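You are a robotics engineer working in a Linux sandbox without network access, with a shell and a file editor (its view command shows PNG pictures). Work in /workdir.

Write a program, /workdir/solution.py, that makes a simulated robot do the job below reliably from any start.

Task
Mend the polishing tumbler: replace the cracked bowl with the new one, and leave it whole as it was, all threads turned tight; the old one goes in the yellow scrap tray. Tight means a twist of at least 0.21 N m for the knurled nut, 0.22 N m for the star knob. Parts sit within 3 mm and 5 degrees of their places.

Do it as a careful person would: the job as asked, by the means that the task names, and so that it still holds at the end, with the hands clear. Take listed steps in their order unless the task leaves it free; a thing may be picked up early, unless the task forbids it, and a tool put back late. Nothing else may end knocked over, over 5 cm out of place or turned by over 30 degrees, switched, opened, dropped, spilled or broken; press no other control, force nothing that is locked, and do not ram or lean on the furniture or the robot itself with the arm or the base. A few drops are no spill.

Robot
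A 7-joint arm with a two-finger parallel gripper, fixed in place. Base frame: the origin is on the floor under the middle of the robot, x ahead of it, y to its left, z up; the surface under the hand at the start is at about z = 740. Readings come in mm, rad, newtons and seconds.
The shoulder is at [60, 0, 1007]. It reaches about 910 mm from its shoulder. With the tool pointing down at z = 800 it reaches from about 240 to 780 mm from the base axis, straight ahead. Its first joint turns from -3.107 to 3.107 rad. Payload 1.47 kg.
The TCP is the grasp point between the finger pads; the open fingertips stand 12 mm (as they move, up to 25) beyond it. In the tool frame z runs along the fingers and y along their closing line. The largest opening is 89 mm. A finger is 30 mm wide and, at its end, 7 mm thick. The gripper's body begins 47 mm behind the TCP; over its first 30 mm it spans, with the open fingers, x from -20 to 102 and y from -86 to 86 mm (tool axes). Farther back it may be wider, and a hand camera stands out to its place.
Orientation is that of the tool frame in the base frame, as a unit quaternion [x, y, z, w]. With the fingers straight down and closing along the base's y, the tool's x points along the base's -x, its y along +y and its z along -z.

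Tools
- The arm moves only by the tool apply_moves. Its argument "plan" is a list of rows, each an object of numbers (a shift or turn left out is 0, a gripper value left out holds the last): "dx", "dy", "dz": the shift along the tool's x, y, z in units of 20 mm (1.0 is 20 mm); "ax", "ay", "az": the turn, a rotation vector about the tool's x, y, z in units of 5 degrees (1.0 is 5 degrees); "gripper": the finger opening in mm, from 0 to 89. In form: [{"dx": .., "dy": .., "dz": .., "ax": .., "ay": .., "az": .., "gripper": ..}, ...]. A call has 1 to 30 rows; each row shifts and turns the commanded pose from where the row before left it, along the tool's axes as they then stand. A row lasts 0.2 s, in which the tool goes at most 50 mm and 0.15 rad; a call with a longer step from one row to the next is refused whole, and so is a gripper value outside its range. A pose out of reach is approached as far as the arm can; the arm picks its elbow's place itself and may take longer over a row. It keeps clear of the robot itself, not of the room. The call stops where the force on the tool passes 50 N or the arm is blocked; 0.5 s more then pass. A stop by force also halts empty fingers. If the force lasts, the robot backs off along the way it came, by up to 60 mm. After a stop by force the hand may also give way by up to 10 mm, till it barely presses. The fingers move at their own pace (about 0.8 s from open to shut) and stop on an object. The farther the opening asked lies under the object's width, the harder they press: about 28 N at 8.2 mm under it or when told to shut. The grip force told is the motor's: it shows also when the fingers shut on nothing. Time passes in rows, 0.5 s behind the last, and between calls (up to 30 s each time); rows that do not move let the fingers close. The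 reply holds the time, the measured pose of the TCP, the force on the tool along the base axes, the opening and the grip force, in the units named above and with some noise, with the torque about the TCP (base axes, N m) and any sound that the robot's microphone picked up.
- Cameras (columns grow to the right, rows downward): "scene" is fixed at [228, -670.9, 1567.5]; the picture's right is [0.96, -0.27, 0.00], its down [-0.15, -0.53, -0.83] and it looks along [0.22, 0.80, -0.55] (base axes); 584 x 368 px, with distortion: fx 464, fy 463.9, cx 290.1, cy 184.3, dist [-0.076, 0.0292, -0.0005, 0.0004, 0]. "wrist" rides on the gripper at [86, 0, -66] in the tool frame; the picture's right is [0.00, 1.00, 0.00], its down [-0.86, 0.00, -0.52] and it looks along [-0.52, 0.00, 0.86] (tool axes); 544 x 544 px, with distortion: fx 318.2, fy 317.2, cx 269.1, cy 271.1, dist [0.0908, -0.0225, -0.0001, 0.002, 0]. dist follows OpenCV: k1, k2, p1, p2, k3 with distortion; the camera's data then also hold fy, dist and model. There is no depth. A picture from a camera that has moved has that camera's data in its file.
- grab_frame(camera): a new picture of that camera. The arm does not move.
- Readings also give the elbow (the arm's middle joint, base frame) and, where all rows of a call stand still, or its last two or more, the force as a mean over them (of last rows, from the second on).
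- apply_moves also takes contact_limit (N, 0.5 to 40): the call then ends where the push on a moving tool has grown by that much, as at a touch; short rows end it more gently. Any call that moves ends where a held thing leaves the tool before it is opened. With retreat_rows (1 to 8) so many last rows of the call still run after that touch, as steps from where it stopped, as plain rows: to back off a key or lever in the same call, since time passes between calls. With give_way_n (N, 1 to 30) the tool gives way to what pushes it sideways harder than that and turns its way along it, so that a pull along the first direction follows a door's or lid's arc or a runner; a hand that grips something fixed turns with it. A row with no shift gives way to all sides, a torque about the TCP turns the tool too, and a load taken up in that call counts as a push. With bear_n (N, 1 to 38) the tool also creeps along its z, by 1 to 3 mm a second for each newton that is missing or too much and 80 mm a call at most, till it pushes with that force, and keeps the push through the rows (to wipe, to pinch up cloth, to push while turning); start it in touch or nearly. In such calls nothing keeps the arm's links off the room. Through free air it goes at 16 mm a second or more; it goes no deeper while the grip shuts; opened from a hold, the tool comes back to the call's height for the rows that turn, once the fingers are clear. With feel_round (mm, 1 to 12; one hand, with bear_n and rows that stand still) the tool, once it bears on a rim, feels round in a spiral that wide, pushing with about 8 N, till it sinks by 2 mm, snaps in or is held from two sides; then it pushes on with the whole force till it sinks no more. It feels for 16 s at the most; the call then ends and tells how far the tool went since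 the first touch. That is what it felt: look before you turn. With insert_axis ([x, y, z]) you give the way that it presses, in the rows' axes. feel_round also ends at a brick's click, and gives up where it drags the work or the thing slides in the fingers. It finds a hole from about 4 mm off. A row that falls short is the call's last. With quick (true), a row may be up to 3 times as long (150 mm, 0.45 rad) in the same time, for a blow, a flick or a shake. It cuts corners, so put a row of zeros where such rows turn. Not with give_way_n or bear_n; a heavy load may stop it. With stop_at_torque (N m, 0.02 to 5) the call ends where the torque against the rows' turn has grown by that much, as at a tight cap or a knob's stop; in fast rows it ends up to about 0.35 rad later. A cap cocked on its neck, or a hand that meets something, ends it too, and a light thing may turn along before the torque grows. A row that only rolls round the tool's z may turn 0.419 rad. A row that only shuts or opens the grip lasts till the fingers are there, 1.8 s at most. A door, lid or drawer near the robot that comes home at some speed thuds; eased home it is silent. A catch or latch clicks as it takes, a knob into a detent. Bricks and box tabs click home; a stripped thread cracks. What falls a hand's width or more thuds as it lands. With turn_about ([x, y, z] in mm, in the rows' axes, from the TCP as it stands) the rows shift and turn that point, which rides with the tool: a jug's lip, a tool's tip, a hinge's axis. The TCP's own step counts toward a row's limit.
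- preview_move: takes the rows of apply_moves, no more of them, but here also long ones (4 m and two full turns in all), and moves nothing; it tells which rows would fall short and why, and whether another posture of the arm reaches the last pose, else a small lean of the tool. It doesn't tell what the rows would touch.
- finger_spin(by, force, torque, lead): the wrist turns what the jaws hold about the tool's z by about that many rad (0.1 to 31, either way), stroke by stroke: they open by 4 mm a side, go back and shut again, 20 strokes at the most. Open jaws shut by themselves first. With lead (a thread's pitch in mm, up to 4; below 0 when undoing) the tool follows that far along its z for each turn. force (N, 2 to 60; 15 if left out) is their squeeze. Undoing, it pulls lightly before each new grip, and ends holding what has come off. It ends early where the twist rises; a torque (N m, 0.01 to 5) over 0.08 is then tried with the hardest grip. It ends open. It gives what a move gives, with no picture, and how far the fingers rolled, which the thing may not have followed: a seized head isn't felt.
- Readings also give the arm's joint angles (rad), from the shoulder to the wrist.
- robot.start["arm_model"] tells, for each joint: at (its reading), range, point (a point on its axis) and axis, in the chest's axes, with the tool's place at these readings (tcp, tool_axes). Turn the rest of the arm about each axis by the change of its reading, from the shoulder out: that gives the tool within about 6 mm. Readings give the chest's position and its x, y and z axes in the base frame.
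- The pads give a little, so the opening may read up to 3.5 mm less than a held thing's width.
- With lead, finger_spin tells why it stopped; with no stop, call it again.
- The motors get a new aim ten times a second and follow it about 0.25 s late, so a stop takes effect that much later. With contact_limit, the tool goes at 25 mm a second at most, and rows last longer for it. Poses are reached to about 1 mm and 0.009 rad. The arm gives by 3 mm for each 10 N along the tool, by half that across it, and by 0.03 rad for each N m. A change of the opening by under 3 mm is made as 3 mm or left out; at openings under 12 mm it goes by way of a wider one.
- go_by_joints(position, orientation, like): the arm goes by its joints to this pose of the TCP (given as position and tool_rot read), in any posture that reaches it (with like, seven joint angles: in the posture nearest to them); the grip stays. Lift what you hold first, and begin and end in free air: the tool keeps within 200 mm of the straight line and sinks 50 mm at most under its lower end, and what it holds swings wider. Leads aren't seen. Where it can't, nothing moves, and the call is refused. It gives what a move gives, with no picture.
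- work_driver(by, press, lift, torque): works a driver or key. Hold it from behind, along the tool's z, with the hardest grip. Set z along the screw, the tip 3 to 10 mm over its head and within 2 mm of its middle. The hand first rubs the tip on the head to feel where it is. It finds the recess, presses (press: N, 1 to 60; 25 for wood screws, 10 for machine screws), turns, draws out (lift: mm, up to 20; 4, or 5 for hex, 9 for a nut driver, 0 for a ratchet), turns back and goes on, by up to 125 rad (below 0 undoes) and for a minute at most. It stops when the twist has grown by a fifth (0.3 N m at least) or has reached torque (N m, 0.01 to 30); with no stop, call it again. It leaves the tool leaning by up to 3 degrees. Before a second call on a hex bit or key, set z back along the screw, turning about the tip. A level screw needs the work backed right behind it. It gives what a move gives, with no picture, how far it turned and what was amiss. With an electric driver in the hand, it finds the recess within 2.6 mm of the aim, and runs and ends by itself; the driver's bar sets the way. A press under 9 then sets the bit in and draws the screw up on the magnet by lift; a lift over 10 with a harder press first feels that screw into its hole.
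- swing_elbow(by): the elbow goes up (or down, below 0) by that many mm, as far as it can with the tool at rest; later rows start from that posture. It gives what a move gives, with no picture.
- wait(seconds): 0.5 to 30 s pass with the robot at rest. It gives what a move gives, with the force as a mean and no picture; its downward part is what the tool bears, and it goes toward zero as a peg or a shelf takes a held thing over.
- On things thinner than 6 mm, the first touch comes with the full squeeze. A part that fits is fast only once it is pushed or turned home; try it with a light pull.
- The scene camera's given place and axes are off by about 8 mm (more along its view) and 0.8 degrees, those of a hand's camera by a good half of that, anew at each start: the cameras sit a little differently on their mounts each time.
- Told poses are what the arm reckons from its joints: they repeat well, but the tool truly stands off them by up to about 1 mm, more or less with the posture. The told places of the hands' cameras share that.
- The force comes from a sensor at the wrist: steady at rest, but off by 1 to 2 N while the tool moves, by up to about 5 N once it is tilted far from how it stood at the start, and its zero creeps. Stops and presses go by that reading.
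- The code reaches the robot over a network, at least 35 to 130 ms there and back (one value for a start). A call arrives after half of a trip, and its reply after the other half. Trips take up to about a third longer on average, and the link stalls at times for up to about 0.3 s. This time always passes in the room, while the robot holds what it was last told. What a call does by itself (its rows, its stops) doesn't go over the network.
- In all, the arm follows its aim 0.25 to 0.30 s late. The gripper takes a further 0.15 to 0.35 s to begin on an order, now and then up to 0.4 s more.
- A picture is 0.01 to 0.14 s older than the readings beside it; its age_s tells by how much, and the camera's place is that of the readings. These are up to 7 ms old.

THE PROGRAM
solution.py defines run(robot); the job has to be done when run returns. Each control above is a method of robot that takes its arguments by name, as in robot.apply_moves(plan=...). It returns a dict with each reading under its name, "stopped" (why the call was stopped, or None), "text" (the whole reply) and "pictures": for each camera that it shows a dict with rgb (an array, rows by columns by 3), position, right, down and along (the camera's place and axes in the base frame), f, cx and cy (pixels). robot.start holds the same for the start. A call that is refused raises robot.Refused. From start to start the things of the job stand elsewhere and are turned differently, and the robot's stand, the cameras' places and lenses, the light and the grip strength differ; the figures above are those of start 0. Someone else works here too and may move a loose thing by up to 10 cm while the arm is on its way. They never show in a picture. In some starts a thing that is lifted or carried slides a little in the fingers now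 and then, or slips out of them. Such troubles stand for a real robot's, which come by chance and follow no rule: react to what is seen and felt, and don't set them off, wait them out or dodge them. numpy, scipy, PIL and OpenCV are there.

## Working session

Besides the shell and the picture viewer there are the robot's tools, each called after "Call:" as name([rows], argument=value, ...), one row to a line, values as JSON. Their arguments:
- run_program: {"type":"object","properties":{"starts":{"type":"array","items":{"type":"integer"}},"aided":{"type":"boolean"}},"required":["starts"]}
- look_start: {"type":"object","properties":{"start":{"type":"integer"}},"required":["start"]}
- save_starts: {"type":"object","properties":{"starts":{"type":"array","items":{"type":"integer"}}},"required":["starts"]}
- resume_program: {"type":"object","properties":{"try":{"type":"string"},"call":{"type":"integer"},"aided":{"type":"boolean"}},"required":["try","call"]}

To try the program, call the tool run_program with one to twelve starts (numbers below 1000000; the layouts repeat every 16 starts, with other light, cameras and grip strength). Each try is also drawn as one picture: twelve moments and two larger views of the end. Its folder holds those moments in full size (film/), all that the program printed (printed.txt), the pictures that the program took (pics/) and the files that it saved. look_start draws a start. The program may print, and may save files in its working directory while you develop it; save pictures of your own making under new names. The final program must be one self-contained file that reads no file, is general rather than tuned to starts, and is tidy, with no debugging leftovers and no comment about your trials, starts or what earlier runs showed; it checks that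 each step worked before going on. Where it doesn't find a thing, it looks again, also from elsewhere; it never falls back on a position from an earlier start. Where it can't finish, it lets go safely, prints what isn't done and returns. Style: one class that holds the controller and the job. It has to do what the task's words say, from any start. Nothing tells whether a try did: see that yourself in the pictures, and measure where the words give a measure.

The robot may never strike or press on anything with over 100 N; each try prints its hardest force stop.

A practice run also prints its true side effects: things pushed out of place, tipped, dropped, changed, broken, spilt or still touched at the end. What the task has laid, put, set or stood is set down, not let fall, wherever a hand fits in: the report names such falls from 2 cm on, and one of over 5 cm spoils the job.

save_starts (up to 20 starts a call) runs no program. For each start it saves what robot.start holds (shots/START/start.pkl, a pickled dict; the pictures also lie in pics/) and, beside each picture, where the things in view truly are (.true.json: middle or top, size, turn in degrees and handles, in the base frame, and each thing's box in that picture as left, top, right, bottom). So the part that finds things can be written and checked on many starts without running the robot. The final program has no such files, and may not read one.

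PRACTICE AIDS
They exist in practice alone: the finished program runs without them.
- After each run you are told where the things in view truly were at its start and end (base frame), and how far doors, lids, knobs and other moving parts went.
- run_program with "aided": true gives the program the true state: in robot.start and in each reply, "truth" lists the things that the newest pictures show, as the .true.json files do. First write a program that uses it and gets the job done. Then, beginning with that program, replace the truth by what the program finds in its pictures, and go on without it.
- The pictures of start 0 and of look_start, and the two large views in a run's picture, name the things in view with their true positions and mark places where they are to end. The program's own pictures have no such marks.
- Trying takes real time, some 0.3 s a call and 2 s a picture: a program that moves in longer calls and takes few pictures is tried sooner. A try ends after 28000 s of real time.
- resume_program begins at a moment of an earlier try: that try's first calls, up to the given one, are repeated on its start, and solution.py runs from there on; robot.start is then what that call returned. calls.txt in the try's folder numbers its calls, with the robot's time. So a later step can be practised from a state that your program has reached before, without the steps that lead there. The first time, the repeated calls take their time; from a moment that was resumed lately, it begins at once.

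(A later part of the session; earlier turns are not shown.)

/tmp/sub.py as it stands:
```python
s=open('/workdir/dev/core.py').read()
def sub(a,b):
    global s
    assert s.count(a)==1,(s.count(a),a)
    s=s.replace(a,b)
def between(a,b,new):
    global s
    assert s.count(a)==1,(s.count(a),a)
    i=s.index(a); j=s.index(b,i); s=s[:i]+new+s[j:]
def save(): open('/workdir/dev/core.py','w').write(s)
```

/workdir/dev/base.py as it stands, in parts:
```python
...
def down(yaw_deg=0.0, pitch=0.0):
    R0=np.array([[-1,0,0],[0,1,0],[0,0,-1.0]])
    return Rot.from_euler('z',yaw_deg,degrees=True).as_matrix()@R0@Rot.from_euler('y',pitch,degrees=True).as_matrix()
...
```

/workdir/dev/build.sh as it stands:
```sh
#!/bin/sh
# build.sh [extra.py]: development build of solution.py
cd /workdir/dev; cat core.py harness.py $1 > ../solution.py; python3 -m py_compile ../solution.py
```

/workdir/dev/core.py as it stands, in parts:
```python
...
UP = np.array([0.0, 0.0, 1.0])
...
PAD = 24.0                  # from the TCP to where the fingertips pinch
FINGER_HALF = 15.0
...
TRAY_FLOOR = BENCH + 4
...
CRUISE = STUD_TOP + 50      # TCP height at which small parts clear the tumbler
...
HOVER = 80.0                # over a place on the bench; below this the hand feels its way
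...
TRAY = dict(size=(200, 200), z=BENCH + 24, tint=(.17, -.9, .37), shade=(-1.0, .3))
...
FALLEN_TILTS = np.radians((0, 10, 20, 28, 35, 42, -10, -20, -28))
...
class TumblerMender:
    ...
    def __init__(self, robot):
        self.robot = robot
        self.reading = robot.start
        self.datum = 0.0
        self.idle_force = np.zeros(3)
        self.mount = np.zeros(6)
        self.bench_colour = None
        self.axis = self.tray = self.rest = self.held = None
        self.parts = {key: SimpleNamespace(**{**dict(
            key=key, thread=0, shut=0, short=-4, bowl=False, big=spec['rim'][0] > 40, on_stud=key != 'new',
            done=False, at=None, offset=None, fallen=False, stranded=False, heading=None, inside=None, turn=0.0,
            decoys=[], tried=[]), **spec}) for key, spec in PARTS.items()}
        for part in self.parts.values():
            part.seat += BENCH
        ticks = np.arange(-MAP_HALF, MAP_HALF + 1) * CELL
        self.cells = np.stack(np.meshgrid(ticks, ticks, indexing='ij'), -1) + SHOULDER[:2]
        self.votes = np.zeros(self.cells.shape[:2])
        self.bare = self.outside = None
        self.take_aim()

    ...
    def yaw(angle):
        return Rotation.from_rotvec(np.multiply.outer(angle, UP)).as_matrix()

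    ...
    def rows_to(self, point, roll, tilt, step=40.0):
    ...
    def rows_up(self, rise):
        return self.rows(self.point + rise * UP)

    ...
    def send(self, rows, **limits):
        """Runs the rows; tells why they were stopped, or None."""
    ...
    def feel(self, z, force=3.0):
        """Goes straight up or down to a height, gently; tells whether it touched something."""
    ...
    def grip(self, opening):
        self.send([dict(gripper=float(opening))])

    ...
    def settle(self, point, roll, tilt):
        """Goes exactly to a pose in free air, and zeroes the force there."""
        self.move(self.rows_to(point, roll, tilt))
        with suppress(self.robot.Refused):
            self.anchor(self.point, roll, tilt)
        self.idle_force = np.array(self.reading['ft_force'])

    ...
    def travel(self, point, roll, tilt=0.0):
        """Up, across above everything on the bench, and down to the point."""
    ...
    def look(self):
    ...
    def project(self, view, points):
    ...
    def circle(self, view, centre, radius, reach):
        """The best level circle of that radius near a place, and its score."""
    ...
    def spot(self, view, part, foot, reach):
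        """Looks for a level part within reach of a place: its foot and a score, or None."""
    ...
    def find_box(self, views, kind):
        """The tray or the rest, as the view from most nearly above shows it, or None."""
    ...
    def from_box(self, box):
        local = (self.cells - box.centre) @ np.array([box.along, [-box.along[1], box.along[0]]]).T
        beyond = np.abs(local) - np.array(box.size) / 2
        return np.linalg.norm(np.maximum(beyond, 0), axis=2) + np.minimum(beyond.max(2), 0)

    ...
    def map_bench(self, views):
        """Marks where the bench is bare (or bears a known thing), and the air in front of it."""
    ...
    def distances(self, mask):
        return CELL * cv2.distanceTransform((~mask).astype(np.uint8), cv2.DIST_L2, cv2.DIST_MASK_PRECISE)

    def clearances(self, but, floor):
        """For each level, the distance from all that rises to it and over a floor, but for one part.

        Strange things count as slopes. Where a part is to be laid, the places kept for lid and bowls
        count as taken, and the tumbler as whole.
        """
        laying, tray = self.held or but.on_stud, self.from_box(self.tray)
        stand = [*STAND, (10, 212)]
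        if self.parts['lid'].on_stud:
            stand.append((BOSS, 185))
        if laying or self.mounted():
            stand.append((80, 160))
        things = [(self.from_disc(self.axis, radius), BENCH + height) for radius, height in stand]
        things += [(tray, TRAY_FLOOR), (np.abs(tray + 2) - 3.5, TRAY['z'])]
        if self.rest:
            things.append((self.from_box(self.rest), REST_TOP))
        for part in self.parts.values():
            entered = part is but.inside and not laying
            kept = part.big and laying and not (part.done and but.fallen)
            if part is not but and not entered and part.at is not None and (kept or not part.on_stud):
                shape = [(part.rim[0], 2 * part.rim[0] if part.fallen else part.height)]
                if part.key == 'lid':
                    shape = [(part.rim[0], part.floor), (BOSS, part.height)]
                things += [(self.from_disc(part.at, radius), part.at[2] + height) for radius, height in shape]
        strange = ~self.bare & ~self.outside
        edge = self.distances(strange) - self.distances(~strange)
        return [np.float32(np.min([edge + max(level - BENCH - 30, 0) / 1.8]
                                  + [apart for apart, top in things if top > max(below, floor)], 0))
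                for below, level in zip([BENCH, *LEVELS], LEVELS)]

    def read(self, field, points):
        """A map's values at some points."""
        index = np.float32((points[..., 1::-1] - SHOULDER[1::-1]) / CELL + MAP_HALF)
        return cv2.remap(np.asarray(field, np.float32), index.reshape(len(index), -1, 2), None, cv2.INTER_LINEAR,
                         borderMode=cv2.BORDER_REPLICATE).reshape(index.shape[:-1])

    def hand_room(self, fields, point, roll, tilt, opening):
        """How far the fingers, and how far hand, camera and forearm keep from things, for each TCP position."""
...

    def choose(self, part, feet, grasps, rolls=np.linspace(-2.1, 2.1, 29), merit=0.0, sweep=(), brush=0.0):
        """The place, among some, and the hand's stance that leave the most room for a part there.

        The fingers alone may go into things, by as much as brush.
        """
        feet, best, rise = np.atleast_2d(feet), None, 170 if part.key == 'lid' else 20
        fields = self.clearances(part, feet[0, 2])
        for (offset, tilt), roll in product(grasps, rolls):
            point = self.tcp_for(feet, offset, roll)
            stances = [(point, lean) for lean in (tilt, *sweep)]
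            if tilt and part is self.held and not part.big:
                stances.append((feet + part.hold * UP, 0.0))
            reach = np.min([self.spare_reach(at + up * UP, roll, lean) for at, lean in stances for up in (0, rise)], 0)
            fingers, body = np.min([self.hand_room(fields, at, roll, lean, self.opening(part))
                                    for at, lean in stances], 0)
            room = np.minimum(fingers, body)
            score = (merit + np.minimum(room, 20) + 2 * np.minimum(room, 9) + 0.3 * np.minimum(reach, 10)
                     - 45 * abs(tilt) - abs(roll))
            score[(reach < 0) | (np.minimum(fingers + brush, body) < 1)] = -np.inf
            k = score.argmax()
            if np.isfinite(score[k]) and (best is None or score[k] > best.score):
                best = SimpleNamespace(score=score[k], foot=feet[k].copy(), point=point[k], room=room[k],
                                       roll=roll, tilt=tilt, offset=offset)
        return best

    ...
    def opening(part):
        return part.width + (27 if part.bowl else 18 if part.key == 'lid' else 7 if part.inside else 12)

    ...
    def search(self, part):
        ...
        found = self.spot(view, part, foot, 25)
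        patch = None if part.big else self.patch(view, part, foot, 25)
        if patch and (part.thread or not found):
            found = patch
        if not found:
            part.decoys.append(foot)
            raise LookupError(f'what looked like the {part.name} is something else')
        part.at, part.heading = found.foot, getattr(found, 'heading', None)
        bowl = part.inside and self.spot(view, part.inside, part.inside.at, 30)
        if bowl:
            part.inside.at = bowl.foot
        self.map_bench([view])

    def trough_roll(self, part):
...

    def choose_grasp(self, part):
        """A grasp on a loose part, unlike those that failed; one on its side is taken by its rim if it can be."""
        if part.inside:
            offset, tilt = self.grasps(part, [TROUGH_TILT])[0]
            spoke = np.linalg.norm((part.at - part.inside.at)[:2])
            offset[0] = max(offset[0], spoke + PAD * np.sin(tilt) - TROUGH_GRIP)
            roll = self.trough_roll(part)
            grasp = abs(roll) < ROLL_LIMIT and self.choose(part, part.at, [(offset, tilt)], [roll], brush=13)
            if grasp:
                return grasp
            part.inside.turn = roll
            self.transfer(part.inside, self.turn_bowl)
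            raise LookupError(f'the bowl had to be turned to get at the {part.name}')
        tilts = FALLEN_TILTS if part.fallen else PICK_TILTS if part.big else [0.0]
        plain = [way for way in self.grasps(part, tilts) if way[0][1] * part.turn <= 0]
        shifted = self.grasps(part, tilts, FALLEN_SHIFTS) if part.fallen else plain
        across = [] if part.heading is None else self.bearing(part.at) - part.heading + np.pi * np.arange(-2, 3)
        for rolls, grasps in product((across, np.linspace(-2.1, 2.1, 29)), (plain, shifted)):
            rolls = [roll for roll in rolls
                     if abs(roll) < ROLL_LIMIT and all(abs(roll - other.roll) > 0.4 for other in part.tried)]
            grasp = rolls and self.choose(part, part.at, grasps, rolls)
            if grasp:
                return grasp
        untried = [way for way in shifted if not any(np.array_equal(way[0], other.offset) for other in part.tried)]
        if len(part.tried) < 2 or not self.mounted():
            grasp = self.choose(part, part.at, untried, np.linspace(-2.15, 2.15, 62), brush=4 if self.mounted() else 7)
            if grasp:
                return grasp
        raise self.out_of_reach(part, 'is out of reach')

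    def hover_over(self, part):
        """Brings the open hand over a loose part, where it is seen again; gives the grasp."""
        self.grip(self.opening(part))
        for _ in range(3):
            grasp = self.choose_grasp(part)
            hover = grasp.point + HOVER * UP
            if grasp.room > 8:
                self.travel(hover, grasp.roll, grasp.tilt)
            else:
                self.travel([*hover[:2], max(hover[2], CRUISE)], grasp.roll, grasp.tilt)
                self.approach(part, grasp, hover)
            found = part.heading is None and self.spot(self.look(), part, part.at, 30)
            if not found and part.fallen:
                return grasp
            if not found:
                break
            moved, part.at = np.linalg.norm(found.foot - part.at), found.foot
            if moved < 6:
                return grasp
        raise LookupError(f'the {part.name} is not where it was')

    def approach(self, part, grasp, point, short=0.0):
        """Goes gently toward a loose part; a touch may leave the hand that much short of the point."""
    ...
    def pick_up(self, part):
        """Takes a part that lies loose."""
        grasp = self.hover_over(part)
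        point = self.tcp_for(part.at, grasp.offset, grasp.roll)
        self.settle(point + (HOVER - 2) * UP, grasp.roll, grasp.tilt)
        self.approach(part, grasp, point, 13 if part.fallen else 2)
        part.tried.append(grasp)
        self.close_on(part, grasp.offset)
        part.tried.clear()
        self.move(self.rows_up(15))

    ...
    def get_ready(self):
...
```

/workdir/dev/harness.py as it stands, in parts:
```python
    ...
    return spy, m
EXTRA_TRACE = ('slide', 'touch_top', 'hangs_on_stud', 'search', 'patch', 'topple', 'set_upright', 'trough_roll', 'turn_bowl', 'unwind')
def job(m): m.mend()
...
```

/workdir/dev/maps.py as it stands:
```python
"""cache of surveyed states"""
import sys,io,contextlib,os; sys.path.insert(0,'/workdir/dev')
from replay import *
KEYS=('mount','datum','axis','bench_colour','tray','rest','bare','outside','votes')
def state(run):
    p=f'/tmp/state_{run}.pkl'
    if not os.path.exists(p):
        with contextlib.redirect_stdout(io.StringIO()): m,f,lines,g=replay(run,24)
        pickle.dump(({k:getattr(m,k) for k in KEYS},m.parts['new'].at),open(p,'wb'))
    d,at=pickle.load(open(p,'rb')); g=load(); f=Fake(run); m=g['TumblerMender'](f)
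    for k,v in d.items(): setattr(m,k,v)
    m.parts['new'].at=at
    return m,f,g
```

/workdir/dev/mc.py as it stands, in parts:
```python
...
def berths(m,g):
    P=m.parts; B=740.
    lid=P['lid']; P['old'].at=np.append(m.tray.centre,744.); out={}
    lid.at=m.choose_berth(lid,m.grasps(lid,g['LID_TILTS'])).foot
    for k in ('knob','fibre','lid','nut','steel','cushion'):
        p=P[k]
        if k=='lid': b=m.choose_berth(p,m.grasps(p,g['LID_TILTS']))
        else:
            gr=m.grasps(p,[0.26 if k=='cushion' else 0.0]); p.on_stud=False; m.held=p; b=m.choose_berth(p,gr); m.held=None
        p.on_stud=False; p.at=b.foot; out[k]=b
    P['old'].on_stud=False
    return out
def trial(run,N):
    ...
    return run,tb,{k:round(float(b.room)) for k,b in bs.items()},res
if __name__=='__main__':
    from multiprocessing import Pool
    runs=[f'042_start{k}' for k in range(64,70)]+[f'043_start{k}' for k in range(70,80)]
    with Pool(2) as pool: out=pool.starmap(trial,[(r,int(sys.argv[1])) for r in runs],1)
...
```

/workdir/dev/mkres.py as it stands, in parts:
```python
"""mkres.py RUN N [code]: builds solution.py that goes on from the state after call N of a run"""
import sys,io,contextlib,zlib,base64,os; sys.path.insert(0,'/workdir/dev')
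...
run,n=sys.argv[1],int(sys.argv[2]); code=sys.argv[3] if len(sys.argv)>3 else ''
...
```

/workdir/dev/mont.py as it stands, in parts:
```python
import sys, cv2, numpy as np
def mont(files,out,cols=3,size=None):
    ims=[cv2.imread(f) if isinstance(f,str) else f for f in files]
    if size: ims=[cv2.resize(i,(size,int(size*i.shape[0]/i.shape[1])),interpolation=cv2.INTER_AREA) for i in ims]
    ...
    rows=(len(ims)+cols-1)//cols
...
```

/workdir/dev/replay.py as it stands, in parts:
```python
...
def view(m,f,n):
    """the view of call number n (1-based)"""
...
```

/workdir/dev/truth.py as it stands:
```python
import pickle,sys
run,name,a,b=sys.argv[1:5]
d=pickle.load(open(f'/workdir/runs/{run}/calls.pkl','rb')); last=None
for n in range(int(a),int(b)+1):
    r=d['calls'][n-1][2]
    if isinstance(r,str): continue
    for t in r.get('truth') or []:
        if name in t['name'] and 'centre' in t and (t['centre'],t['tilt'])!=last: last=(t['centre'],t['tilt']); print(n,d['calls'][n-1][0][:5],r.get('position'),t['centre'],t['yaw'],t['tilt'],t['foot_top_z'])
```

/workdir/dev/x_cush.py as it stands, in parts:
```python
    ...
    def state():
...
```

View /tmp/a.png

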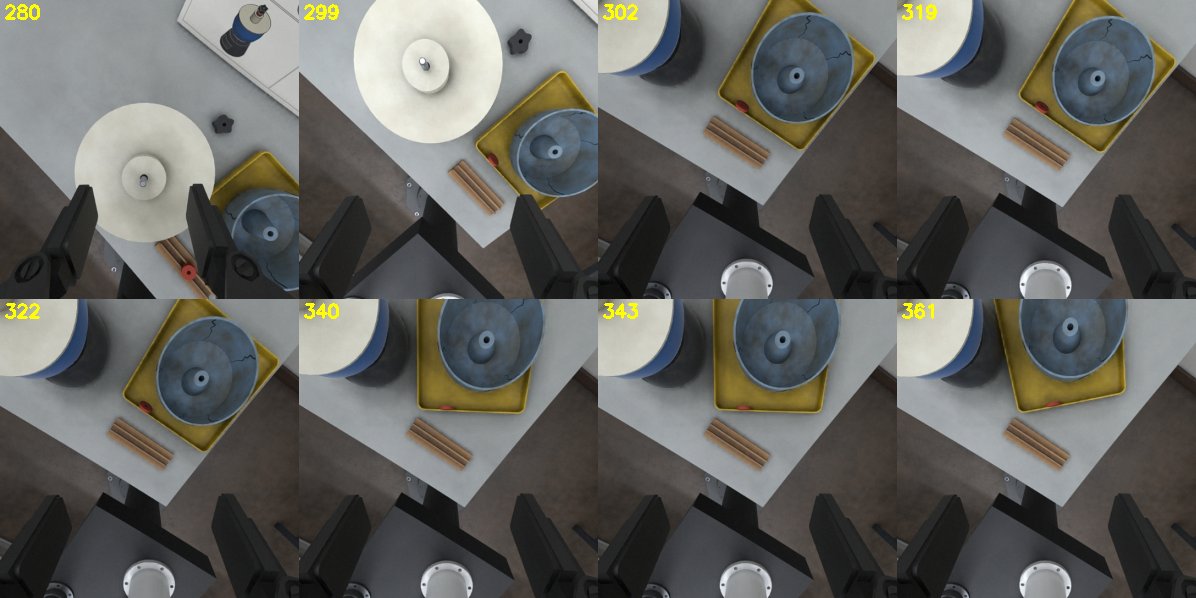

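```bash
cd /workdir/dev; cp core.py core_v9.py; cat > /tmp/e5.py <<'E'
exec(open('/tmp/sub.py').read())
sub("            decoys=[], tried=[]), **spec})","            drags=0, decoys=[], tried=[]), **spec})")
sub('''        Strange things count as slopes. Where a part is to be laid, the places kept for lid and bowls
        count as taken, and the tumbler as whole.
''','''        Strange things count as slopes, and all behind the tray's wall as wall. Where a part is to be
        laid, the places kept for lid and bowls count as taken, and the tumbler as whole.
''')
sub("        things += [(tray, TRAY_FLOOR), (np.abs(tray + 2) - 3.5, TRAY['z'])]\n",
    "        things.append((-tray - 5.5 if floor == TRAY_FLOOR else tray - 1.5, TRAY['z']))\n")
sub('''    def choose(self, part, feet, grasps, rolls=np.linspace(-2.1, 2.1, 29), merit=0.0, sweep=(), brush=0.0):
''','''    def choose(self, part, feet, grasps, rolls=np.linspace(-2.1, 2.1, 29), merit=0.0, sweep=(), brush=0.0, shut=False):
''')
sub('''        fields = self.clearances(part, feet[0, 2])
        for (offset''','''        fields, opening = self.clearances(part, feet[0, 2]), 0.0 if shut else self.opening(part)
        for (offset''')
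sub('''            fingers, body = np.min([self.hand_room(fields, at, roll, lean, self.opening(part))
                                    for at, lean in stances], 0)
''','''            fingers, body = np.min([self.hand_room(fields, at, roll, lean, opening) for at, lean in stances], 0)
''')
sub('''        bowl = part.inside and self.spot(view, part.inside, part.inside.at, 30)
        if bowl:
            part.inside.at = bowl.foot
        self.map_bench([view])
''','''        self.check_neighbours(view, part)
        self.map_bench([view])

    def check_neighbours(self, view, part):
        """Keeps up to date where the tray, lid and bowls stand that a lost part lies by or in."""
        if self.read(self.from_box(self.tray), part.at[None]) < 30:
            self.tray = self.find_box([view], TRAY) or self.tray
        for other in self.parts.values():
            if other.big and other is not part and not other.on_stud and np.linalg.norm(other.at - part.at) < 130:
                found = self.spot(view, other, other.at, 40)
                other.at = found.foot if found else other.at
''')
sub('''    def choose_grasp(self, part):
''','''    def choose_drag(self, part):
        """How to set the shut fingers on a cornered part, and the step that draws it toward more room; or None."""
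        top = part.height if part.heading is None else 2 * part.rim[0]
        corners = [np.array([PAD * np.sin(tilt) - FINGER_HALF * np.cos(tilt) * np.sign(tilt), 0,
                             -PAD * np.cos(tilt) - FINGER_HALF * abs(np.sin(tilt)) - top]) for tilt in FALLEN_TILTS]
        press = self.choose(part, part.at, list(zip(corners, FALLEN_TILTS)), shut=True)
        if not press:
            return None
        headings = np.arange(24) * np.pi / 12 if part.heading is None else part.heading + np.array([-.5, .5]) * np.pi
        steps = np.vstack([length * self.yaw(headings)[..., 0] for length in (14, 24, 36, 50, 65)])
        paths, fields = np.linspace(0 * steps, steps, 8), self.clearances(part, part.at[2])
        free = self.read(np.minimum(fields[0], self.distances(self.outside) - 10), part.at + paths)
        room = np.min([self.hand_room(fields, press.point + path, press.roll, press.tilt, 0) for path in paths], (0, 1))
        gain = np.minimum(free[-1], 45) - free[0] - 0.05 * np.linalg.norm(steps, axis=1)
        gain[(free.min(0) < np.minimum(free[0], part.rim[0]) - 2) | (room < -2)] = 0
        press.step = steps[gain.argmax()]
        return press if gain.max() > 3 else None

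    def drag(self, part, press):
        """Draws a part along by its top; one that stands on edge falls flat."""
        part.drags, part.tried = part.drags + 1, []
        self.grip(0)
        self.descend(part, press)
        self.settle(press.point + (HOVER - 2) * UP, press.roll, press.tilt)
        self.approach(part, press, press.point + 6 * UP, 3)
        self.feel(press.point[2] - 5)
        self.send(self.rows_up(-1.5) + self.rows_to(self.point + press.step, press.roll, press.tilt), contact_limit=14)
        self.feel(self.point[2] + 50, 14)

    def choose_grasp(self, part):
''')
sub('''        untried = [way for way in shifted''','''        press = part.fallen and part.at[2] <= TRAY_FLOOR and part.drags < 4 and self.choose_drag(part)
        if press:
            self.drag(part, press)
            raise LookupError(f'the {part.name} had to be drawn clear')
        untried = [way for way in shifted''')
sub('''    def hover_over(self, part):
''','''    def descend(self, part, grasp):
        """Goes to hover over a grasp; where there is little room, the hand feels its way down."""
        hover = grasp.point + HOVER * UP
        if grasp.room > 8:
            self.travel(hover, grasp.roll, grasp.tilt)
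        else:
            self.travel([*hover[:2], max(hover[2], CRUISE)], grasp.roll, grasp.tilt)
            self.approach(part, grasp, hover)

    def hover_over(self, part):
''')
between('''            hover = grasp.point + HOVER * UP
            if grasp.room > 8:''','''            found = part.heading is None and self.spot(self.look()''','''            self.descend(part, grasp)
''')
sub("        part.tried.clear()\n","        part.drags, part.tried = 0, []\n")
save()
E
python3 /tmp/e5.py; awk 'length>120' core.py; cat > /tmp/x_ready.py <<'E'

def job(m):
    m.get_ready()
E
./build.sh /tmp/x_ready.py
```

```text
(no output)
```

Call:
run_program(starts=[215], aided=true)

```text
start 215: the program ran to its end; ended at 30 s after 24 calls; force stops 0; side effects: none; picture: runs/066_start215/film.png
truly, at the start (base frame, mm): tumbler base middle [418.0, 422.0, 843.0], turned -113.0 degrees; new bowl middle [371.0, 622.0, 775.0], turned -80.0 degrees; tumbler lid middle [418.0, 422.0, 907.0], turned -113.0 degrees; red fibre washer middle [418.0, 422.0, 928.0], turned -113.0 degrees; star knob middle [418.0, 422.0, 941.0], turned -113.0 degrees; cracked bowl middle [418.0, 422.0, 860.0], turned -113.0 degrees; yellow scrap tray top [498.0, 195.0, 744.0], turned 90.0 degrees
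truly, at the end (base frame, mm): tumbler base middle [418.0, 422.0, 843.0], turned -113.0 degrees; new bowl middle [371.0, 622.0, 775.0], turned -80.0 degrees; tumbler lid middle [418.0, 422.0, 907.0], turned -113.0 degrees; red fibre washer middle [418.0, 422.0, 928.0], turned -113.0 degrees; star knob middle [418.0, 422.0, 941.0], turned -113.0 degrees; cracked bowl middle [418.0, 422.0, 860.0], turned -113.0 degrees; yellow scrap tray top [498.0, 195.0, 744.0], turned 90.0 degrees; ribbed washer rest middle [338.0, 210.0, 746.0], turned -90.0 degrees; yellow scrap tray middle [498.0, 195.0, 752.0], turned -90.0 degrees; tumbler leaflet middle [766.0, 393.0, 873.0], turned -79.0 degrees
t 30.1 calls 24
```

```bash
cd /workdir/dev; cat > /tmp/e6.py <<'E'
exec(open('/tmp/sub.py').read())
sub("        things.append((-tray - 5.5 if floor == TRAY_FLOOR else tray - 1.5, TRAY['z']))\n",
    "        in_tray = floor == TRAY_FLOOR if laying else self.read(tray, but.at[None])[0] < 0\n        things.append((-tray - 5.5 if in_tray else tray - 1.5, TRAY['z']))\n")
save()
E
python3 /tmp/e6.py; cat > mk215.py <<'E'
"""mk215.py code: solution that goes on in 065_start215 with all but fibre and knob fitted"""
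import sys,subprocess
setup="""m.held=None
    for k,p in P.items(): p.on_stud=p.done=k not in ('knob','fibre','old')
    P['old'].done=True; P['old'].at=np.array([501.,196,744]); P['knob'].at=np.array([559.,473,740]); P['fibre'].at=np.array([339.,257,753])
    """+sys.argv[1].replace('\n','\n    ')
subprocess.run(['python3','mkres.py','066_start215','24',setup])
E
python3 mk215.py "P['fibre'].fallen=True; P['fibre'].at=np.array([418.,400,740])"; sed -i "s/'turn_bowl', 'unwind')/'turn_bowl', 'unwind', 'choose_drag')/" harness.py; python3 mk215.py "P['fibre'].fallen=True; P['fibre'].at=np.array([400.,330,740])"
```

```text
(no output)
```

Call:
resume_program(try="065_start215", call=290, aided=true)

```text
start 215: the program ran to its end; ended at 1488 s after 414 calls; force stops 0; side effects: none; picture: runs/067_start215/film.png
truly, at the start (base frame, mm): tumbler base middle [418.0, 422.0, 843.0], turned -113.0 degrees; new bowl middle [371.0, 622.0, 775.0], turned -80.0 degrees; tumbler lid middle [418.0, 422.0, 907.0], turned -113.0 degrees; red fibre washer middle [418.0, 422.0, 928.0], turned -113.0 degrees; star knob middle [418.0, 422.0, 941.0], turned -113.0 degrees; cracked bowl middle [418.0, 422.0, 860.0], turned -113.0 degrees; yellow scrap tray top [498.0, 195.0, 744.0], turned 90.0 degrees
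truly, at the end (base frame, mm): tumbler base middle [418.0, 422.0, 843.0], turned -113.0 degrees; new bowl middle [419.0, 422.0, 860.0], turned 14.0 degrees; tumbler lid middle [419.0, 423.0, 907.0], turned -59.0 degrees; red fibre washer middle [418.0, 423.0, 928.0], turned 141.0 degrees; star knob middle [418.0, 422.0, 941.0], turned -98.0 degrees; cracked bowl middle [501.0, 195.0, 779.0], turned -61.0 degrees; yellow scrap tray top [494.0, 196.0, 744.0], turned 90.0 degrees; ribbed washer rest middle [339.0, 211.0, 746.0], turned -90.0 degrees; yellow scrap tray middle [494.0, 196.0, 752.0], turned -90.0 degrees; tumbler leaflet middle [766.0, 393.0, 873.0], turned -79.0 degrees
the hand was stopped on its way to the fibre washer; trying again
the hand was stopped on its way to the fibre washer; trying again
the fibre washer is out of reach; stripping the stud to get at it
the star knob is not where it was; trying again
The tumbler is mended.
t 1487.6 calls 414
```

```bash
cd /workdir/dev; grep -n "==\|!!\|choose_drag\|patch\|^ choose (fibre\|find_box" ../runs/067_start215/trace.txt | sed 's/(([^>]*->/ ->/' | cut -c1-210 | head -70; python3 truth.py 067_start215 "red fibre" 1 300 | head -20
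```

```text
1:== transfer (fibre,put_on)
13: patch (view,fibre,[416.55, 422.34, 925.0],17.00) -> None 
15: patch (view,fibre,[416.55, 422.34, 900.0],65) -> None 
20: patch (view,fibre,[400.0, 330.0, 740.0],150) -> {foot=[405.9, 239.35, 740.0] score=0.82 heading=3.02} 
25: patch (view,fibre,[405.9, 239.35, 744.0],25) -> {foot=[405.63, 242.38, 744.0] score=0.78 heading=-3.11} 
26: find_box  -> None 
30: choose (fibre,[405.63, 242.38, 744.0], -> None 
31: choose (fibre,[405.63, 242.38, 744.0], -> None 
32: choose (fibre,[405.63, 242.38, 744.0], -> None 
33: choose (fibre,[405.63, 242.38, 744.0], -> None 
34: choose (fibre,[405.63, 242.38, 744.0], -> {score=25.95 foot=[405.63, 242.38, 744.0] point=[405.63, 242.38, 796.0] room=8.00 roll=1.05 tilt=0.00 offset=[0.0, 0.0, -52.0]} 
35: choose_drag (fibre) -> None 
36: choose (fibre,[405.63, 242.38, 744.0], -> {score=-32.07 foot=[405.63, 242.38, 744.0] point=[402.03, 242.83, 773.86] room=-2.28 roll=0.74 tilt=0.61 offset=[3.62, 0.0, -29.86]} 
44:!! pick_up: LookupError('the hand was stopped on its way to the fibre washer')
58: patch (view,fibre,[416.55, 422.34, 925.0],17.00) -> None 
60: patch (view,fibre,[416.55, 422.34, 900.0],65) -> None 
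65: patch (view,fibre,[405.63, 242.38, 740.0],150) -> {foot=[403.33, 244.2, 740.0] score=0.80 heading=-3.14} 
70: patch (view,fibre,[403.33, 244.2, 744.0],25) -> {foot=[403.32, 244.04, 744.0] score=0.79 heading=-3.12} 
71: find_box  -> None 
75: choose (fibre,[403.32, 244.04, 744.0], -> None 
76: choose (fibre,[403.32, 244.04, 744.0], -> None 
77: choose (fibre,[403.32, 244.04, 744.0], -> {score=26.10 foot=[403.32, 244.04, 744.0] point=[403.32, 244.04, 796.0] room=8.00 roll=0.90 tilt=0.00 offset=[0.0, 0.0, -52.0]} 
78: choose_drag (fibre) -> None 
79: choose (fibre,[403.32, 244.04, 744.0], -> {score=-27.28 foot=[403.32, 244.04, 744.0] point=[402.47, 244.02, 773.83] room=-2.56 roll=0.60 tilt=0.49 offset=[0.84, 0.0, -29.83]} 
87:!! pick_up: LookupError('the hand was stopped on its way to the fibre washer')
99: patch (view,fibre,[416.55, 422.34, 925.0],17.00) -> None 
101: patch (view,fibre,[416.55, 422.34, 900.0],65) -> None 
106: patch (view,fibre,[403.32, 244.04, 740.0],150) -> {foot=[403.6, 244.1, 740.0] score=0.79 heading=-3.13} 
111: patch (view,fibre,[403.6, 244.1, 744.0],25) -> {foot=[403.63, 244.23, 744.0] score=0.78 heading=3.13} 
112: find_box  -> None 
116: choose (fibre,[403.63, 244.23, 744.0], -> None 
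117: choose (fibre,[403.63, 244.23, 744.0], -> None 
118: choose (fibre,[403.63, 244.23, 744.0], -> {score=26.25 foot=[403.63, 244.23, 744.0] point=[403.63, 244.23, 796.0] room=8.00 roll=0.75 tilt=0.00 offset=[0.0, 0.0, -52.0]} 
119: choose_drag (fibre) -> None 
120:!! pick_up: LookupError('the fibre washer is out of reach')
121:== transfer (lid,lay_aside)
148:== transfer (nut,lay_aside)
194:== transfer (steel,lay_aside)
221:== transfer (cushion,lay_aside)
248:== transfer (new,lay_aside)
275:== transfer (fibre,lay_aside)
286: patch (view,fibre,[403.63, 244.23, 740.0],150) -> {foot=[403.74, 244.46, 740.0] score=0.78 heading=-3.14} 
291: patch (view,fibre,[403.74, 244.46, 744.0],25) -> {foot=[403.8, 244.52, 744.0] score=0.78 heading=-3.14} 
292: find_box  -> {centre=[494.95, 195.46] along=[0.01, -1.0] size=(200,200) error=1.69} 
296: choose (fibre,[403.8, 244.52, 744.0], -> None 
297: choose (fibre,[403.8, 244.52, 744.0], -> None 
298: choose (fibre,[403.8, 244.52, 744.0], -> None 
299: choose (fibre,[403.8, 244.52, 744.0], -> None 
300: choose (fibre,[403.8, 244.52, 744.0], -> {score=26.25 foot=[403.8, 244.52, 744.0] point=[403.8, 244.52, 796.0] room=8.00 roll=0.75 tilt=0.00 offset=[0.0, 0.0, -52.0]} 
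301: choose_drag (fibre) -> None 
302: choose (fibre,[403.8, 244.52, 744.0], -> {score=-10.53 foot=[403.8, 244.52, 744.0] point=[410.89, 244.08, 771.84] room=-1.67 roll=0.67 tilt=0.17 offset=[-7.1, 0.0, -27.84]} 
311: choose (fibre,arr, -> {score=89.08 foot=[582.0, 378.0, 740.0] point=[582.25, 385.09, 767.84] room=20.55 roll=-0.90 tilt=0.17 offset=[-7.1, 0.0, -27.84]} 
318: choose (fibre,arr, -> {score=78.75 foot=[582.0, 426.0, 740.0] point=[579.74, 432.73, 767.84] room=11.40 roll=-1.20 tilt=0.17 offset=[-7.1, 0.0, -27.84]} 
328:== transfer (new,put_on)
355:== transfer (cushion,put_on)
382:== transfer (steel,put_on)
409:== transfer (nut,put_on)
461:== transfer (lid,put_on)
494:== transfer (fibre,put_on)
506: patch (view,fibre,[417.41, 422.78, 925.0],17.00) -> None 
508: patch (view,fibre,[417.41, 422.78, 900.0],65) -> None 
513: patch (view,fibre,[582.0, 426.0, 740.0],150) -> {foot=[582.25, 420.75, 740.0] score=0.79 heading=None} 
518: patch (view,fibre,[582.18, 420.93, 740.0],25) -> {foot=[582.22, 421.06, 740.0] score=0.79 heading=None} 
521: choose (fibre,[582.22, 421.2, 740.0], -> {score=38.54 foot=[582.22, 421.2, 740.0] point=[582.22, 421.2, 765.6] room=19.04 roll=-1.50 tilt=0.00 offset=[0.0, 0.0, -25.6]} 
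530: choose (fibre,arr, -> {score=98.25 foot=[450.0, 582.0, 740.0] point=[450.0, 582.0, 765.6] room=21.31 roll=0.00 tilt=0.00 offset=[0.0, 0.0, -25.6]} 
541: choose (fibre,[450.0, 582.0, 740.0], -> {score=41.00 foot=[450.0, 582.0, 740.0] point=[450.0, 582.0, 765.6] room=21.31 roll=0.00 tilt=0.00 offset=[0.0, 0.0, -25.6]} 
571:== transfer (knob,put_on)
578:!! pick_up: LookupError('the star knob is not where it was')
590: patch (view,knob,[416.19, 422.77, 925.0],17.00) -> None 
592: patch (view,knob,[416.19, 422.77, 900.0],65) -> None 
1 apply [402.2, 383.6, 996.6] [408.0, 243.0, 758.0] 101.0 63 [740.0, 776.0]
19 apply [402.6, 242.3, 790.1] [406.0, 245.0, 757.0] 97.0 63 [741.0, 774.0]
167 apply [410.8, 243.8, 772.5] [403.0, 245.0, 757.0] 97.0 63 [741.0, 774.0]
169 apply [410.7, 243.7, 774.4] [403.0, 244.0, 757.0] 97.0 64 [741.0, 774.0]
170 apply [410.4, 243.7, 789.3] [403.0, 244.0, 772.0] 97.0 64 [756.0, 789.0]
171 apply [582.4, 385.6, 849.3] [583.0, 376.0, 833.0] -173.0 62 [816.0, 849.0]
172 grab_ None [583.0, 376.0, 832.0] -173.0 62 [816.0, 849.0]
173 apply [582.7, 385.5, 838.8] [583.0, 376.0, 822.0] -173.0 62 [806.0, 839.0]
174 apply [582.5, 385.0, 789.9] [583.0, 375.0, 773.0] -173.0 61 [757.0, 790.0]
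175 apply [582.1, 385.0, 819.5] [583.0, 375.0, 803.0] -173.0 61 [786.0, 819.0]
176 apply [579.6, 433.4, 848.1] [583.0, 425.0, 832.0] -152.0 61 [815.0, 848.0]
178 apply [579.3, 433.6, 838.8] [583.0, 425.0, 822.0] -152.0 61 [806.0, 839.0]
179 apply [579.2, 433.0, 782.6] [583.0, 424.0, 766.0] -152.0 61 [749.0, 782.0]
180 apply [579.6, 433.1, 769.8] [583.0, 424.0, 753.0] -152.0 61 [737.0, 770.0]
181 apply [579.5, 433.2, 769.7] [585.0, 421.0, 743.0] -144.0 0 [740.0, 746.0]
```

```bash
cd /workdir/dev; cat > /tmp/e7.py <<'E'
exec(open('/tmp/sub.py').read())
sub("sweep=(), brush=0.0, shut=False):","sweep=(), brush=0.0, drag=None):")
sub('''        The fingers alone may go into things, by as much as brush.
''','''        The fingers alone may go into things, by as much as brush. For a drag they are shut and make that step.
''')
sub("0.0 if shut else self.opening(part)","self.opening(part) if drag is None else 0.0")
sub('''            if tilt and part is self.held and not part.big:
''','''            if drag is not None:
                stances += [(point + share * drag, tilt) for share in (0.5, 1.0)]
            if tilt and part is self.held and not part.big:
''')
sub("roll=roll, tilt=tilt, offset=offset)","roll=roll, tilt=tilt, offset=offset, drag=drag)")
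between('''    def choose_drag(self, part):''','''    def drag(self, part, press):''','''    def choose_drag(self, part):
        """How to set the shut fingers on a cornered part and draw it toward more room, or None."""
        top = part.height if part.heading is None else 2 * part.rim[0]
        corners = [(np.array([PAD * np.sin(tilt) - FINGER_HALF * np.cos(tilt) * np.sign(tilt), 0,
                              -PAD * np.cos(tilt) - FINGER_HALF * abs(np.sin(tilt)) - top]), tilt)
                   for tilt in FALLEN_TILTS]
        steps = np.multiply.outer((22, 35, 48, 64), self.yaw(np.arange(24) * np.pi / 12)[..., 0])
        field = np.minimum(self.clearances(part, part.at[2])[0], self.distances(self.outside) - 10)
        free = self.read(field, part.at + np.linspace(0 * steps, steps, 8))
        passable = free.min(0) > np.minimum(free[0], part.rim[0]) - 2
        gains = passable * (np.minimum(free[-1], 45) - free[0]) - 0.05 * np.linalg.norm(steps, axis=2)
        for k in np.argsort(-gains.max(1)):
            press = gains[k].max() > 2 and self.choose(part, part.at, corners, drag=steps[k, gains[k].argmax()])
            if press:
                return press
        return None

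''')
sub("self.point + press.step, press.roll, press.tilt), contact_limit=14)","self.point + press.drag, press.roll, press.tilt), contact_limit=14)")
save()
E
python3 /tmp/e7.py; awk 'length>120' core.py; cat > mc2.py <<'E'
"""coverage with drags; a share of the parts lies in the tray"""
import sys,time; sys.path.insert(0,'/workdir/dev')
from mc import *
def trial2(run,N):
    m,f,g=state(run); bs=berths(m,g); P=m.parts; rng=np.random.default_rng(int(run[-2:])); res=[]
    order=['new','cushion','steel','nut','lid','fibre','knob']
    def drag(part,press): part.drags+=1; part.tried=[]; part.at=part.at+press.drag; part.heading=None
    m.drag=drag
    for n in range(N):
        k=rng.choice(['cushion','steel','nut','fibre','knob']); p=P[k]; home=p.at.copy()
        for o in order: P[o].on_stud=order.index(o)<order.index(k)
        p.fallen=True; p.tried=[]; p.drags=0; p.heading=None; tray=n%3==0
        if tray:
            a=m.tray.along; b=np.array([-a[1],a[0]]); edge=rng.random()<0.4 and p.height<10; lim=96-p.rim[0]
            while 1:
                u=rng.uniform(-lim,lim,2)
                if edge: i=rng.integers(2); u[i]=np.sign(u[i])*90
                if np.hypot(*u)>72: break
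            if edge: v=(a,b)[i]; p.heading=np.arctan2(v[1],v[0])
            x=m.tray.centre+u[0]*a+u[1]*b; z=744.; ok=True
        else:
            x=home[:2]+(m.axis-home[:2])*rng.uniform(0,0.8)+rng.normal(0,45,2); z=740.
            mounted=[o for o in order if P[o].on_stud]
            for o in mounted: P[o].on_stud=False
            keep={o:P[o].at for o in mounted}
            for o in mounted: P[o].at=None
            F=m.clearances(p,740.)[0]
            for o in mounted: P[o].on_stud=True; P[o].at=keep[o]
            r=lambda x: float(m.read(F,x[None])[0])
            for it in range(150):
                if r(x)>=p.rim[0]-1: break
                gr=np.array([r(x+d)-r(x-d) for d in np.eye(2)*2]); x=x+gr/(np.linalg.norm(gr)+1e-6)+rng.normal(0,.3,2)
            ok=r(x)>=p.rim[0]-1 and m.read(m.outside,x[None])[0]<0.1
        if ok:
            p.at=np.append(x,z); tag=''; e='edge' if p.heading is not None else ''
            for t in range(8):
                try: gr=m.choose_grasp(p); tag+='ok' if gr.room>=1 else 'brush'; break
                except LookupError as err:
                    if 'drawn' in str(err): tag+='D'; continue
                    if not p.stranded: tag+='none'; break
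                    p.stranded=False; tag+='S'
                    for o in order: P[o].on_stud=False
            res.append((('tray'+e if tray else 'bench')+':'+tag,k,(np.round(u).tolist() if tray else x.round().tolist())))
        p.at=home; p.fallen=False; p.heading=None
    return run,res
if __name__=='__main__':
    from multiprocessing import Pool
    runs=[f'042_start{k}' for k in range(64,70)]+[f'043_start{k}' for k in range(70,80)]
    with Pool(2) as pool: out=pool.starmap(trial2,[(r,int(sys.argv[1])) for r in runs],1)
    pickle.dump(out,open('/tmp/mc2.pkl','wb'))
    print(sorted(Counter(r[0] for o in out for r in o[1]).items()))
E
time timeout 570 python3 mc2.py 9
```

```text
[('bench:Dok', 5), ('bench:SDbrush', 1), ('bench:SDok', 3), ('bench:Sbrush', 2), ('bench:Sok', 25), ('bench:brush', 6), ('bench:ok', 50), ('tray:Dbrush', 4), ('tray:Dok', 1), ('tray:SDbrush', 1), ('tray:Sbrush', 14), ('tray:Snone', 4), ('tray:brush', 9), ('tray:ok', 1), ('trayedge:DSbrush', 3), ('trayedge:Dbrush', 9), ('trayedge:Dok', 1), ('trayedge:SDbrush', 1)]
real	4m13.395s
user	8m10.966s
sys	0m10.410s
```

```bash
cd /workdir/dev; cat > /tmp/k5.py <<'E'
import sys; sys.path.insert(0,'/workdir/dev')
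from maps import *
from mont import mont
m,f,g=state('066_start215'); at=m.parts['new'].at; ims=[]
for n in (7,9):
    v=view(m,f,n); im=v.rgb[...,::-1].astype(np.uint8).copy()
    c=m.project(v,(at+35*g['UP'])[None])[0]; S=4
    big=cv2.resize(im,None,fx=S,fy=S,interpolation=cv2.INTER_CUBIC)
    for r,h,col in ((55,0,(0,255,255)),(66,20,(0,0,255)),(75.5,70,(0,255,0))):
        pts=at+h*g['UP']+r*m.yaw(np.linspace(0,6.283,60))[...,0]
        for p in m.project(v,pts): cv2.circle(big,tuple(((p+.5)*S).astype(int).tolist()),1,col,-1)
    big=cv2.copyMakeBorder(big,300,300,300,300,0); x,y=(c*S+300).astype(int); ims.append(big[y-250:y+250,x-250:x+250])
mont(ims,'/tmp/a.png',2)
E
python3 /tmp/k5.py
```

```text
(no output)
```

View /tmp/a.png

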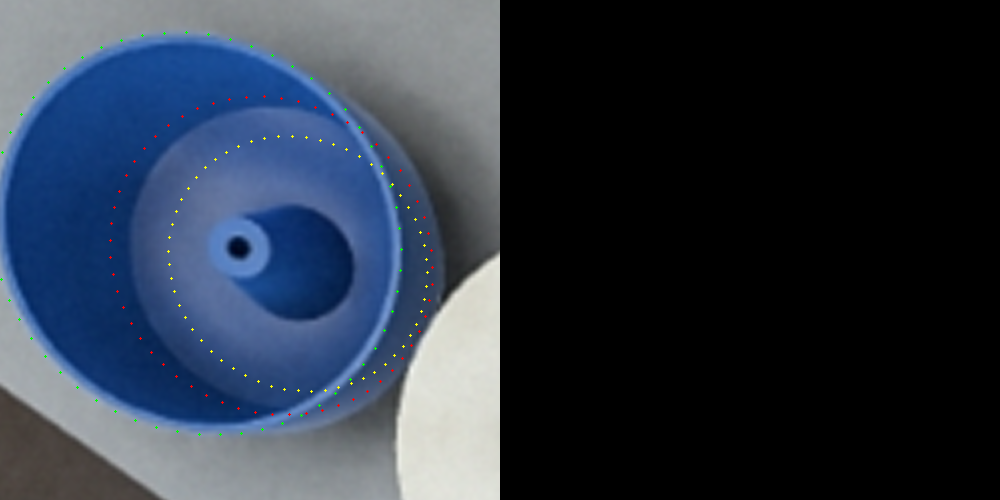

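```bash
cd /workdir/dev; ls; wc -l core.py core_v9.py; diff core_v9.py core.py
```

```text
__pycache__
axes.py
base.py
berths.py
build.sh
cal.py
carries.py
col.py
core.py
core_pour.py
core_v1.py
core_v2.py
core_v3.py
core_v4.py
core_v5.py
core_v6.py
core_v7.py
core_v8.py
core_v9.py
depth.py
depth2.py
geo.py
harness.py
kin.py
lay.py
load.py
maps.py
mc.py
mc2.py
mk215.py
mkres.py
mont.py
mounts.pkl
offs.py
pic.py
pours.py
replay.py
seg.sh
showmap.py
tr.sh
truth.py
x_a.py
x_base.py
x_chaos.py
x_cush.py
x_drop.py
x_flip.py
x_hand.py
x_near.py
x_prev.py
x_rec.py
x_sag.py
x_survey.py
x_tight.py
x_trough.py
zoom.py
  1400 core.py
  1355 core_v9.py
  2755 total
106c106
<             decoys=[], tried=[]), **spec}) for key, spec in PARTS.items()}
---
>             drags=0, decoys=[], tried=[]), **spec}) for key, spec in PARTS.items()}
578,579c578,579
<         Strange things count as slopes. Where a part is to be laid, the places kept for lid and bowls
<         count as taken, and the tumbler as whole.
---
>         Strange things count as slopes, and all behind the tray's wall as wall. Where a part is to be
>         laid, the places kept for lid and bowls count as taken, and the tumbler as whole.
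588c588,589
<         things += [(tray, TRAY_FLOOR), (np.abs(tray + 2) - 3.5, TRAY['z'])]
---
>         in_tray = floor == TRAY_FLOOR if laying else self.read(tray, but.at[None])[0] < 0
>         things.append((-tray - 5.5 if in_tray else tray - 1.5, TRAY['z']))
632c633
<     def choose(self, part, feet, grasps, rolls=np.linspace(-2.1, 2.1, 29), merit=0.0, sweep=(), brush=0.0):
---
>     def choose(self, part, feet, grasps, rolls=np.linspace(-2.1, 2.1, 29), merit=0.0, sweep=(), brush=0.0, drag=None):
635c636
<         The fingers alone may go into things, by as much as brush.
---
>         The fingers alone may go into things, by as much as brush. For a drag they are shut and make that step.
638c639
<         fields = self.clearances(part, feet[0, 2])
---
>         fields, opening = self.clearances(part, feet[0, 2]), self.opening(part) if drag is None else 0.0
641a643,644
>             if drag is not None:
>                 stances += [(point + share * drag, tilt) for share in (0.5, 1.0)]
645,646c648
<             fingers, body = np.min([self.hand_room(fields, at, roll, lean, self.opening(part))
<                                     for at, lean in stances], 0)
---
>             fingers, body = np.min([self.hand_room(fields, at, roll, lean, opening) for at, lean in stances], 0)
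654c656
<                                        roll=roll, tilt=tilt, offset=offset)
---
>                                        roll=roll, tilt=tilt, offset=offset, drag=drag)
1003,1005c1005
<         bowl = part.inside and self.spot(view, part.inside, part.inside.at, 30)
<         if bowl:
<             part.inside.at = bowl.foot
---
>         self.check_neighbours(view, part)
1007a1008,1016
>     def check_neighbours(self, view, part):
>         """Keeps up to date where the tray, lid and bowls stand that a lost part lies by or in."""
>         if self.read(self.from_box(self.tray), part.at[None]) < 30:
>             self.tray = self.find_box([view], TRAY) or self.tray
>         for other in self.parts.values():
>             if other.big and other is not part and not other.on_stud and np.linalg.norm(other.at - part.at) < 130:
>                 found = self.spot(view, other, other.at, 40)
>                 other.at = found.foot if found else other.at
> 
1012a1022,1049
>     def choose_drag(self, part):
>         """How to set the shut fingers on a cornered part and draw it toward more room, or None."""
>         top = part.height if part.heading is None else 2 * part.rim[0]
>         corners = [(np.array([PAD * np.sin(tilt) - FINGER_HALF * np.cos(tilt) * np.sign(tilt), 0,
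>                               -PAD * np.cos(tilt) - FINGER_HALF * abs(np.sin(tilt)) - top]), tilt)
>                    for tilt in FALLEN_TILTS]
>         steps = np.multiply.outer((22, 35, 48, 64), self.yaw(np.arange(24) * np.pi / 12)[..., 0])
>         field = np.minimum(self.clearances(part, part.at[2])[0], self.distances(self.outside) - 10)
>         free = self.read(field, part.at + np.linspace(0 * steps, steps, 8))
>         passable = free.min(0) > np.minimum(free[0], part.rim[0]) - 2
>         gains = passable * (np.minimum(free[-1], 45) - free[0]) - 0.05 * np.linalg.norm(steps, axis=2)
>         for k in np.argsort(-gains.max(1)):
>             press = gains[k].max() > 2 and self.choose(part, part.at, corners, drag=steps[k, gains[k].argmax()])
>             if press:
>                 return press
>         return None
> 
>     def drag(self, part, press):
>         """Draws a part along by its top; one that stands on edge falls flat."""
>         part.drags, part.tried = part.drags + 1, []
>         self.grip(0)
>         self.descend(part, press)
>         self.settle(press.point + (HOVER - 2) * UP, press.roll, press.tilt)
>         self.approach(part, press, press.point + 6 * UP, 3)
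>         self.feel(press.point[2] - 5)
>         self.send(self.rows_up(-1.5) + self.rows_to(self.point + press.drag, press.roll, press.tilt), contact_limit=14)
>         self.feel(self.point[2] + 50, 14)
> 
1035a1073,1076
>         press = part.fallen and part.at[2] <= TRAY_FLOOR and part.drags < 4 and self.choose_drag(part)
>         if press:
>             self.drag(part, press)
>             raise LookupError(f'the {part.name} had to be drawn clear')
1042a1084,1092
>     def descend(self, part, grasp):
>         """Goes to hover over a grasp; where there is little room, the hand feels its way down."""
>         hover = grasp.point + HOVER * UP
>         if grasp.room > 8:
>             self.travel(hover, grasp.roll, grasp.tilt)
>         else:
>             self.travel([*hover[:2], max(hover[2], CRUISE)], grasp.roll, grasp.tilt)
>             self.approach(part, grasp, hover)
> 
1048,1053c1098
<             hover = grasp.point + HOVER * UP
<             if grasp.room > 8:
<                 self.travel(hover, grasp.roll, grasp.tilt)
<             else:
<                 self.travel([*hover[:2], max(hover[2], CRUISE)], grasp.roll, grasp.tilt)
<                 self.approach(part, grasp, hover)
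---
>             self.descend(part, grasp)
1082c1127
<         part.tried.clear()
---
>         part.drags, part.tried = 0, []
```

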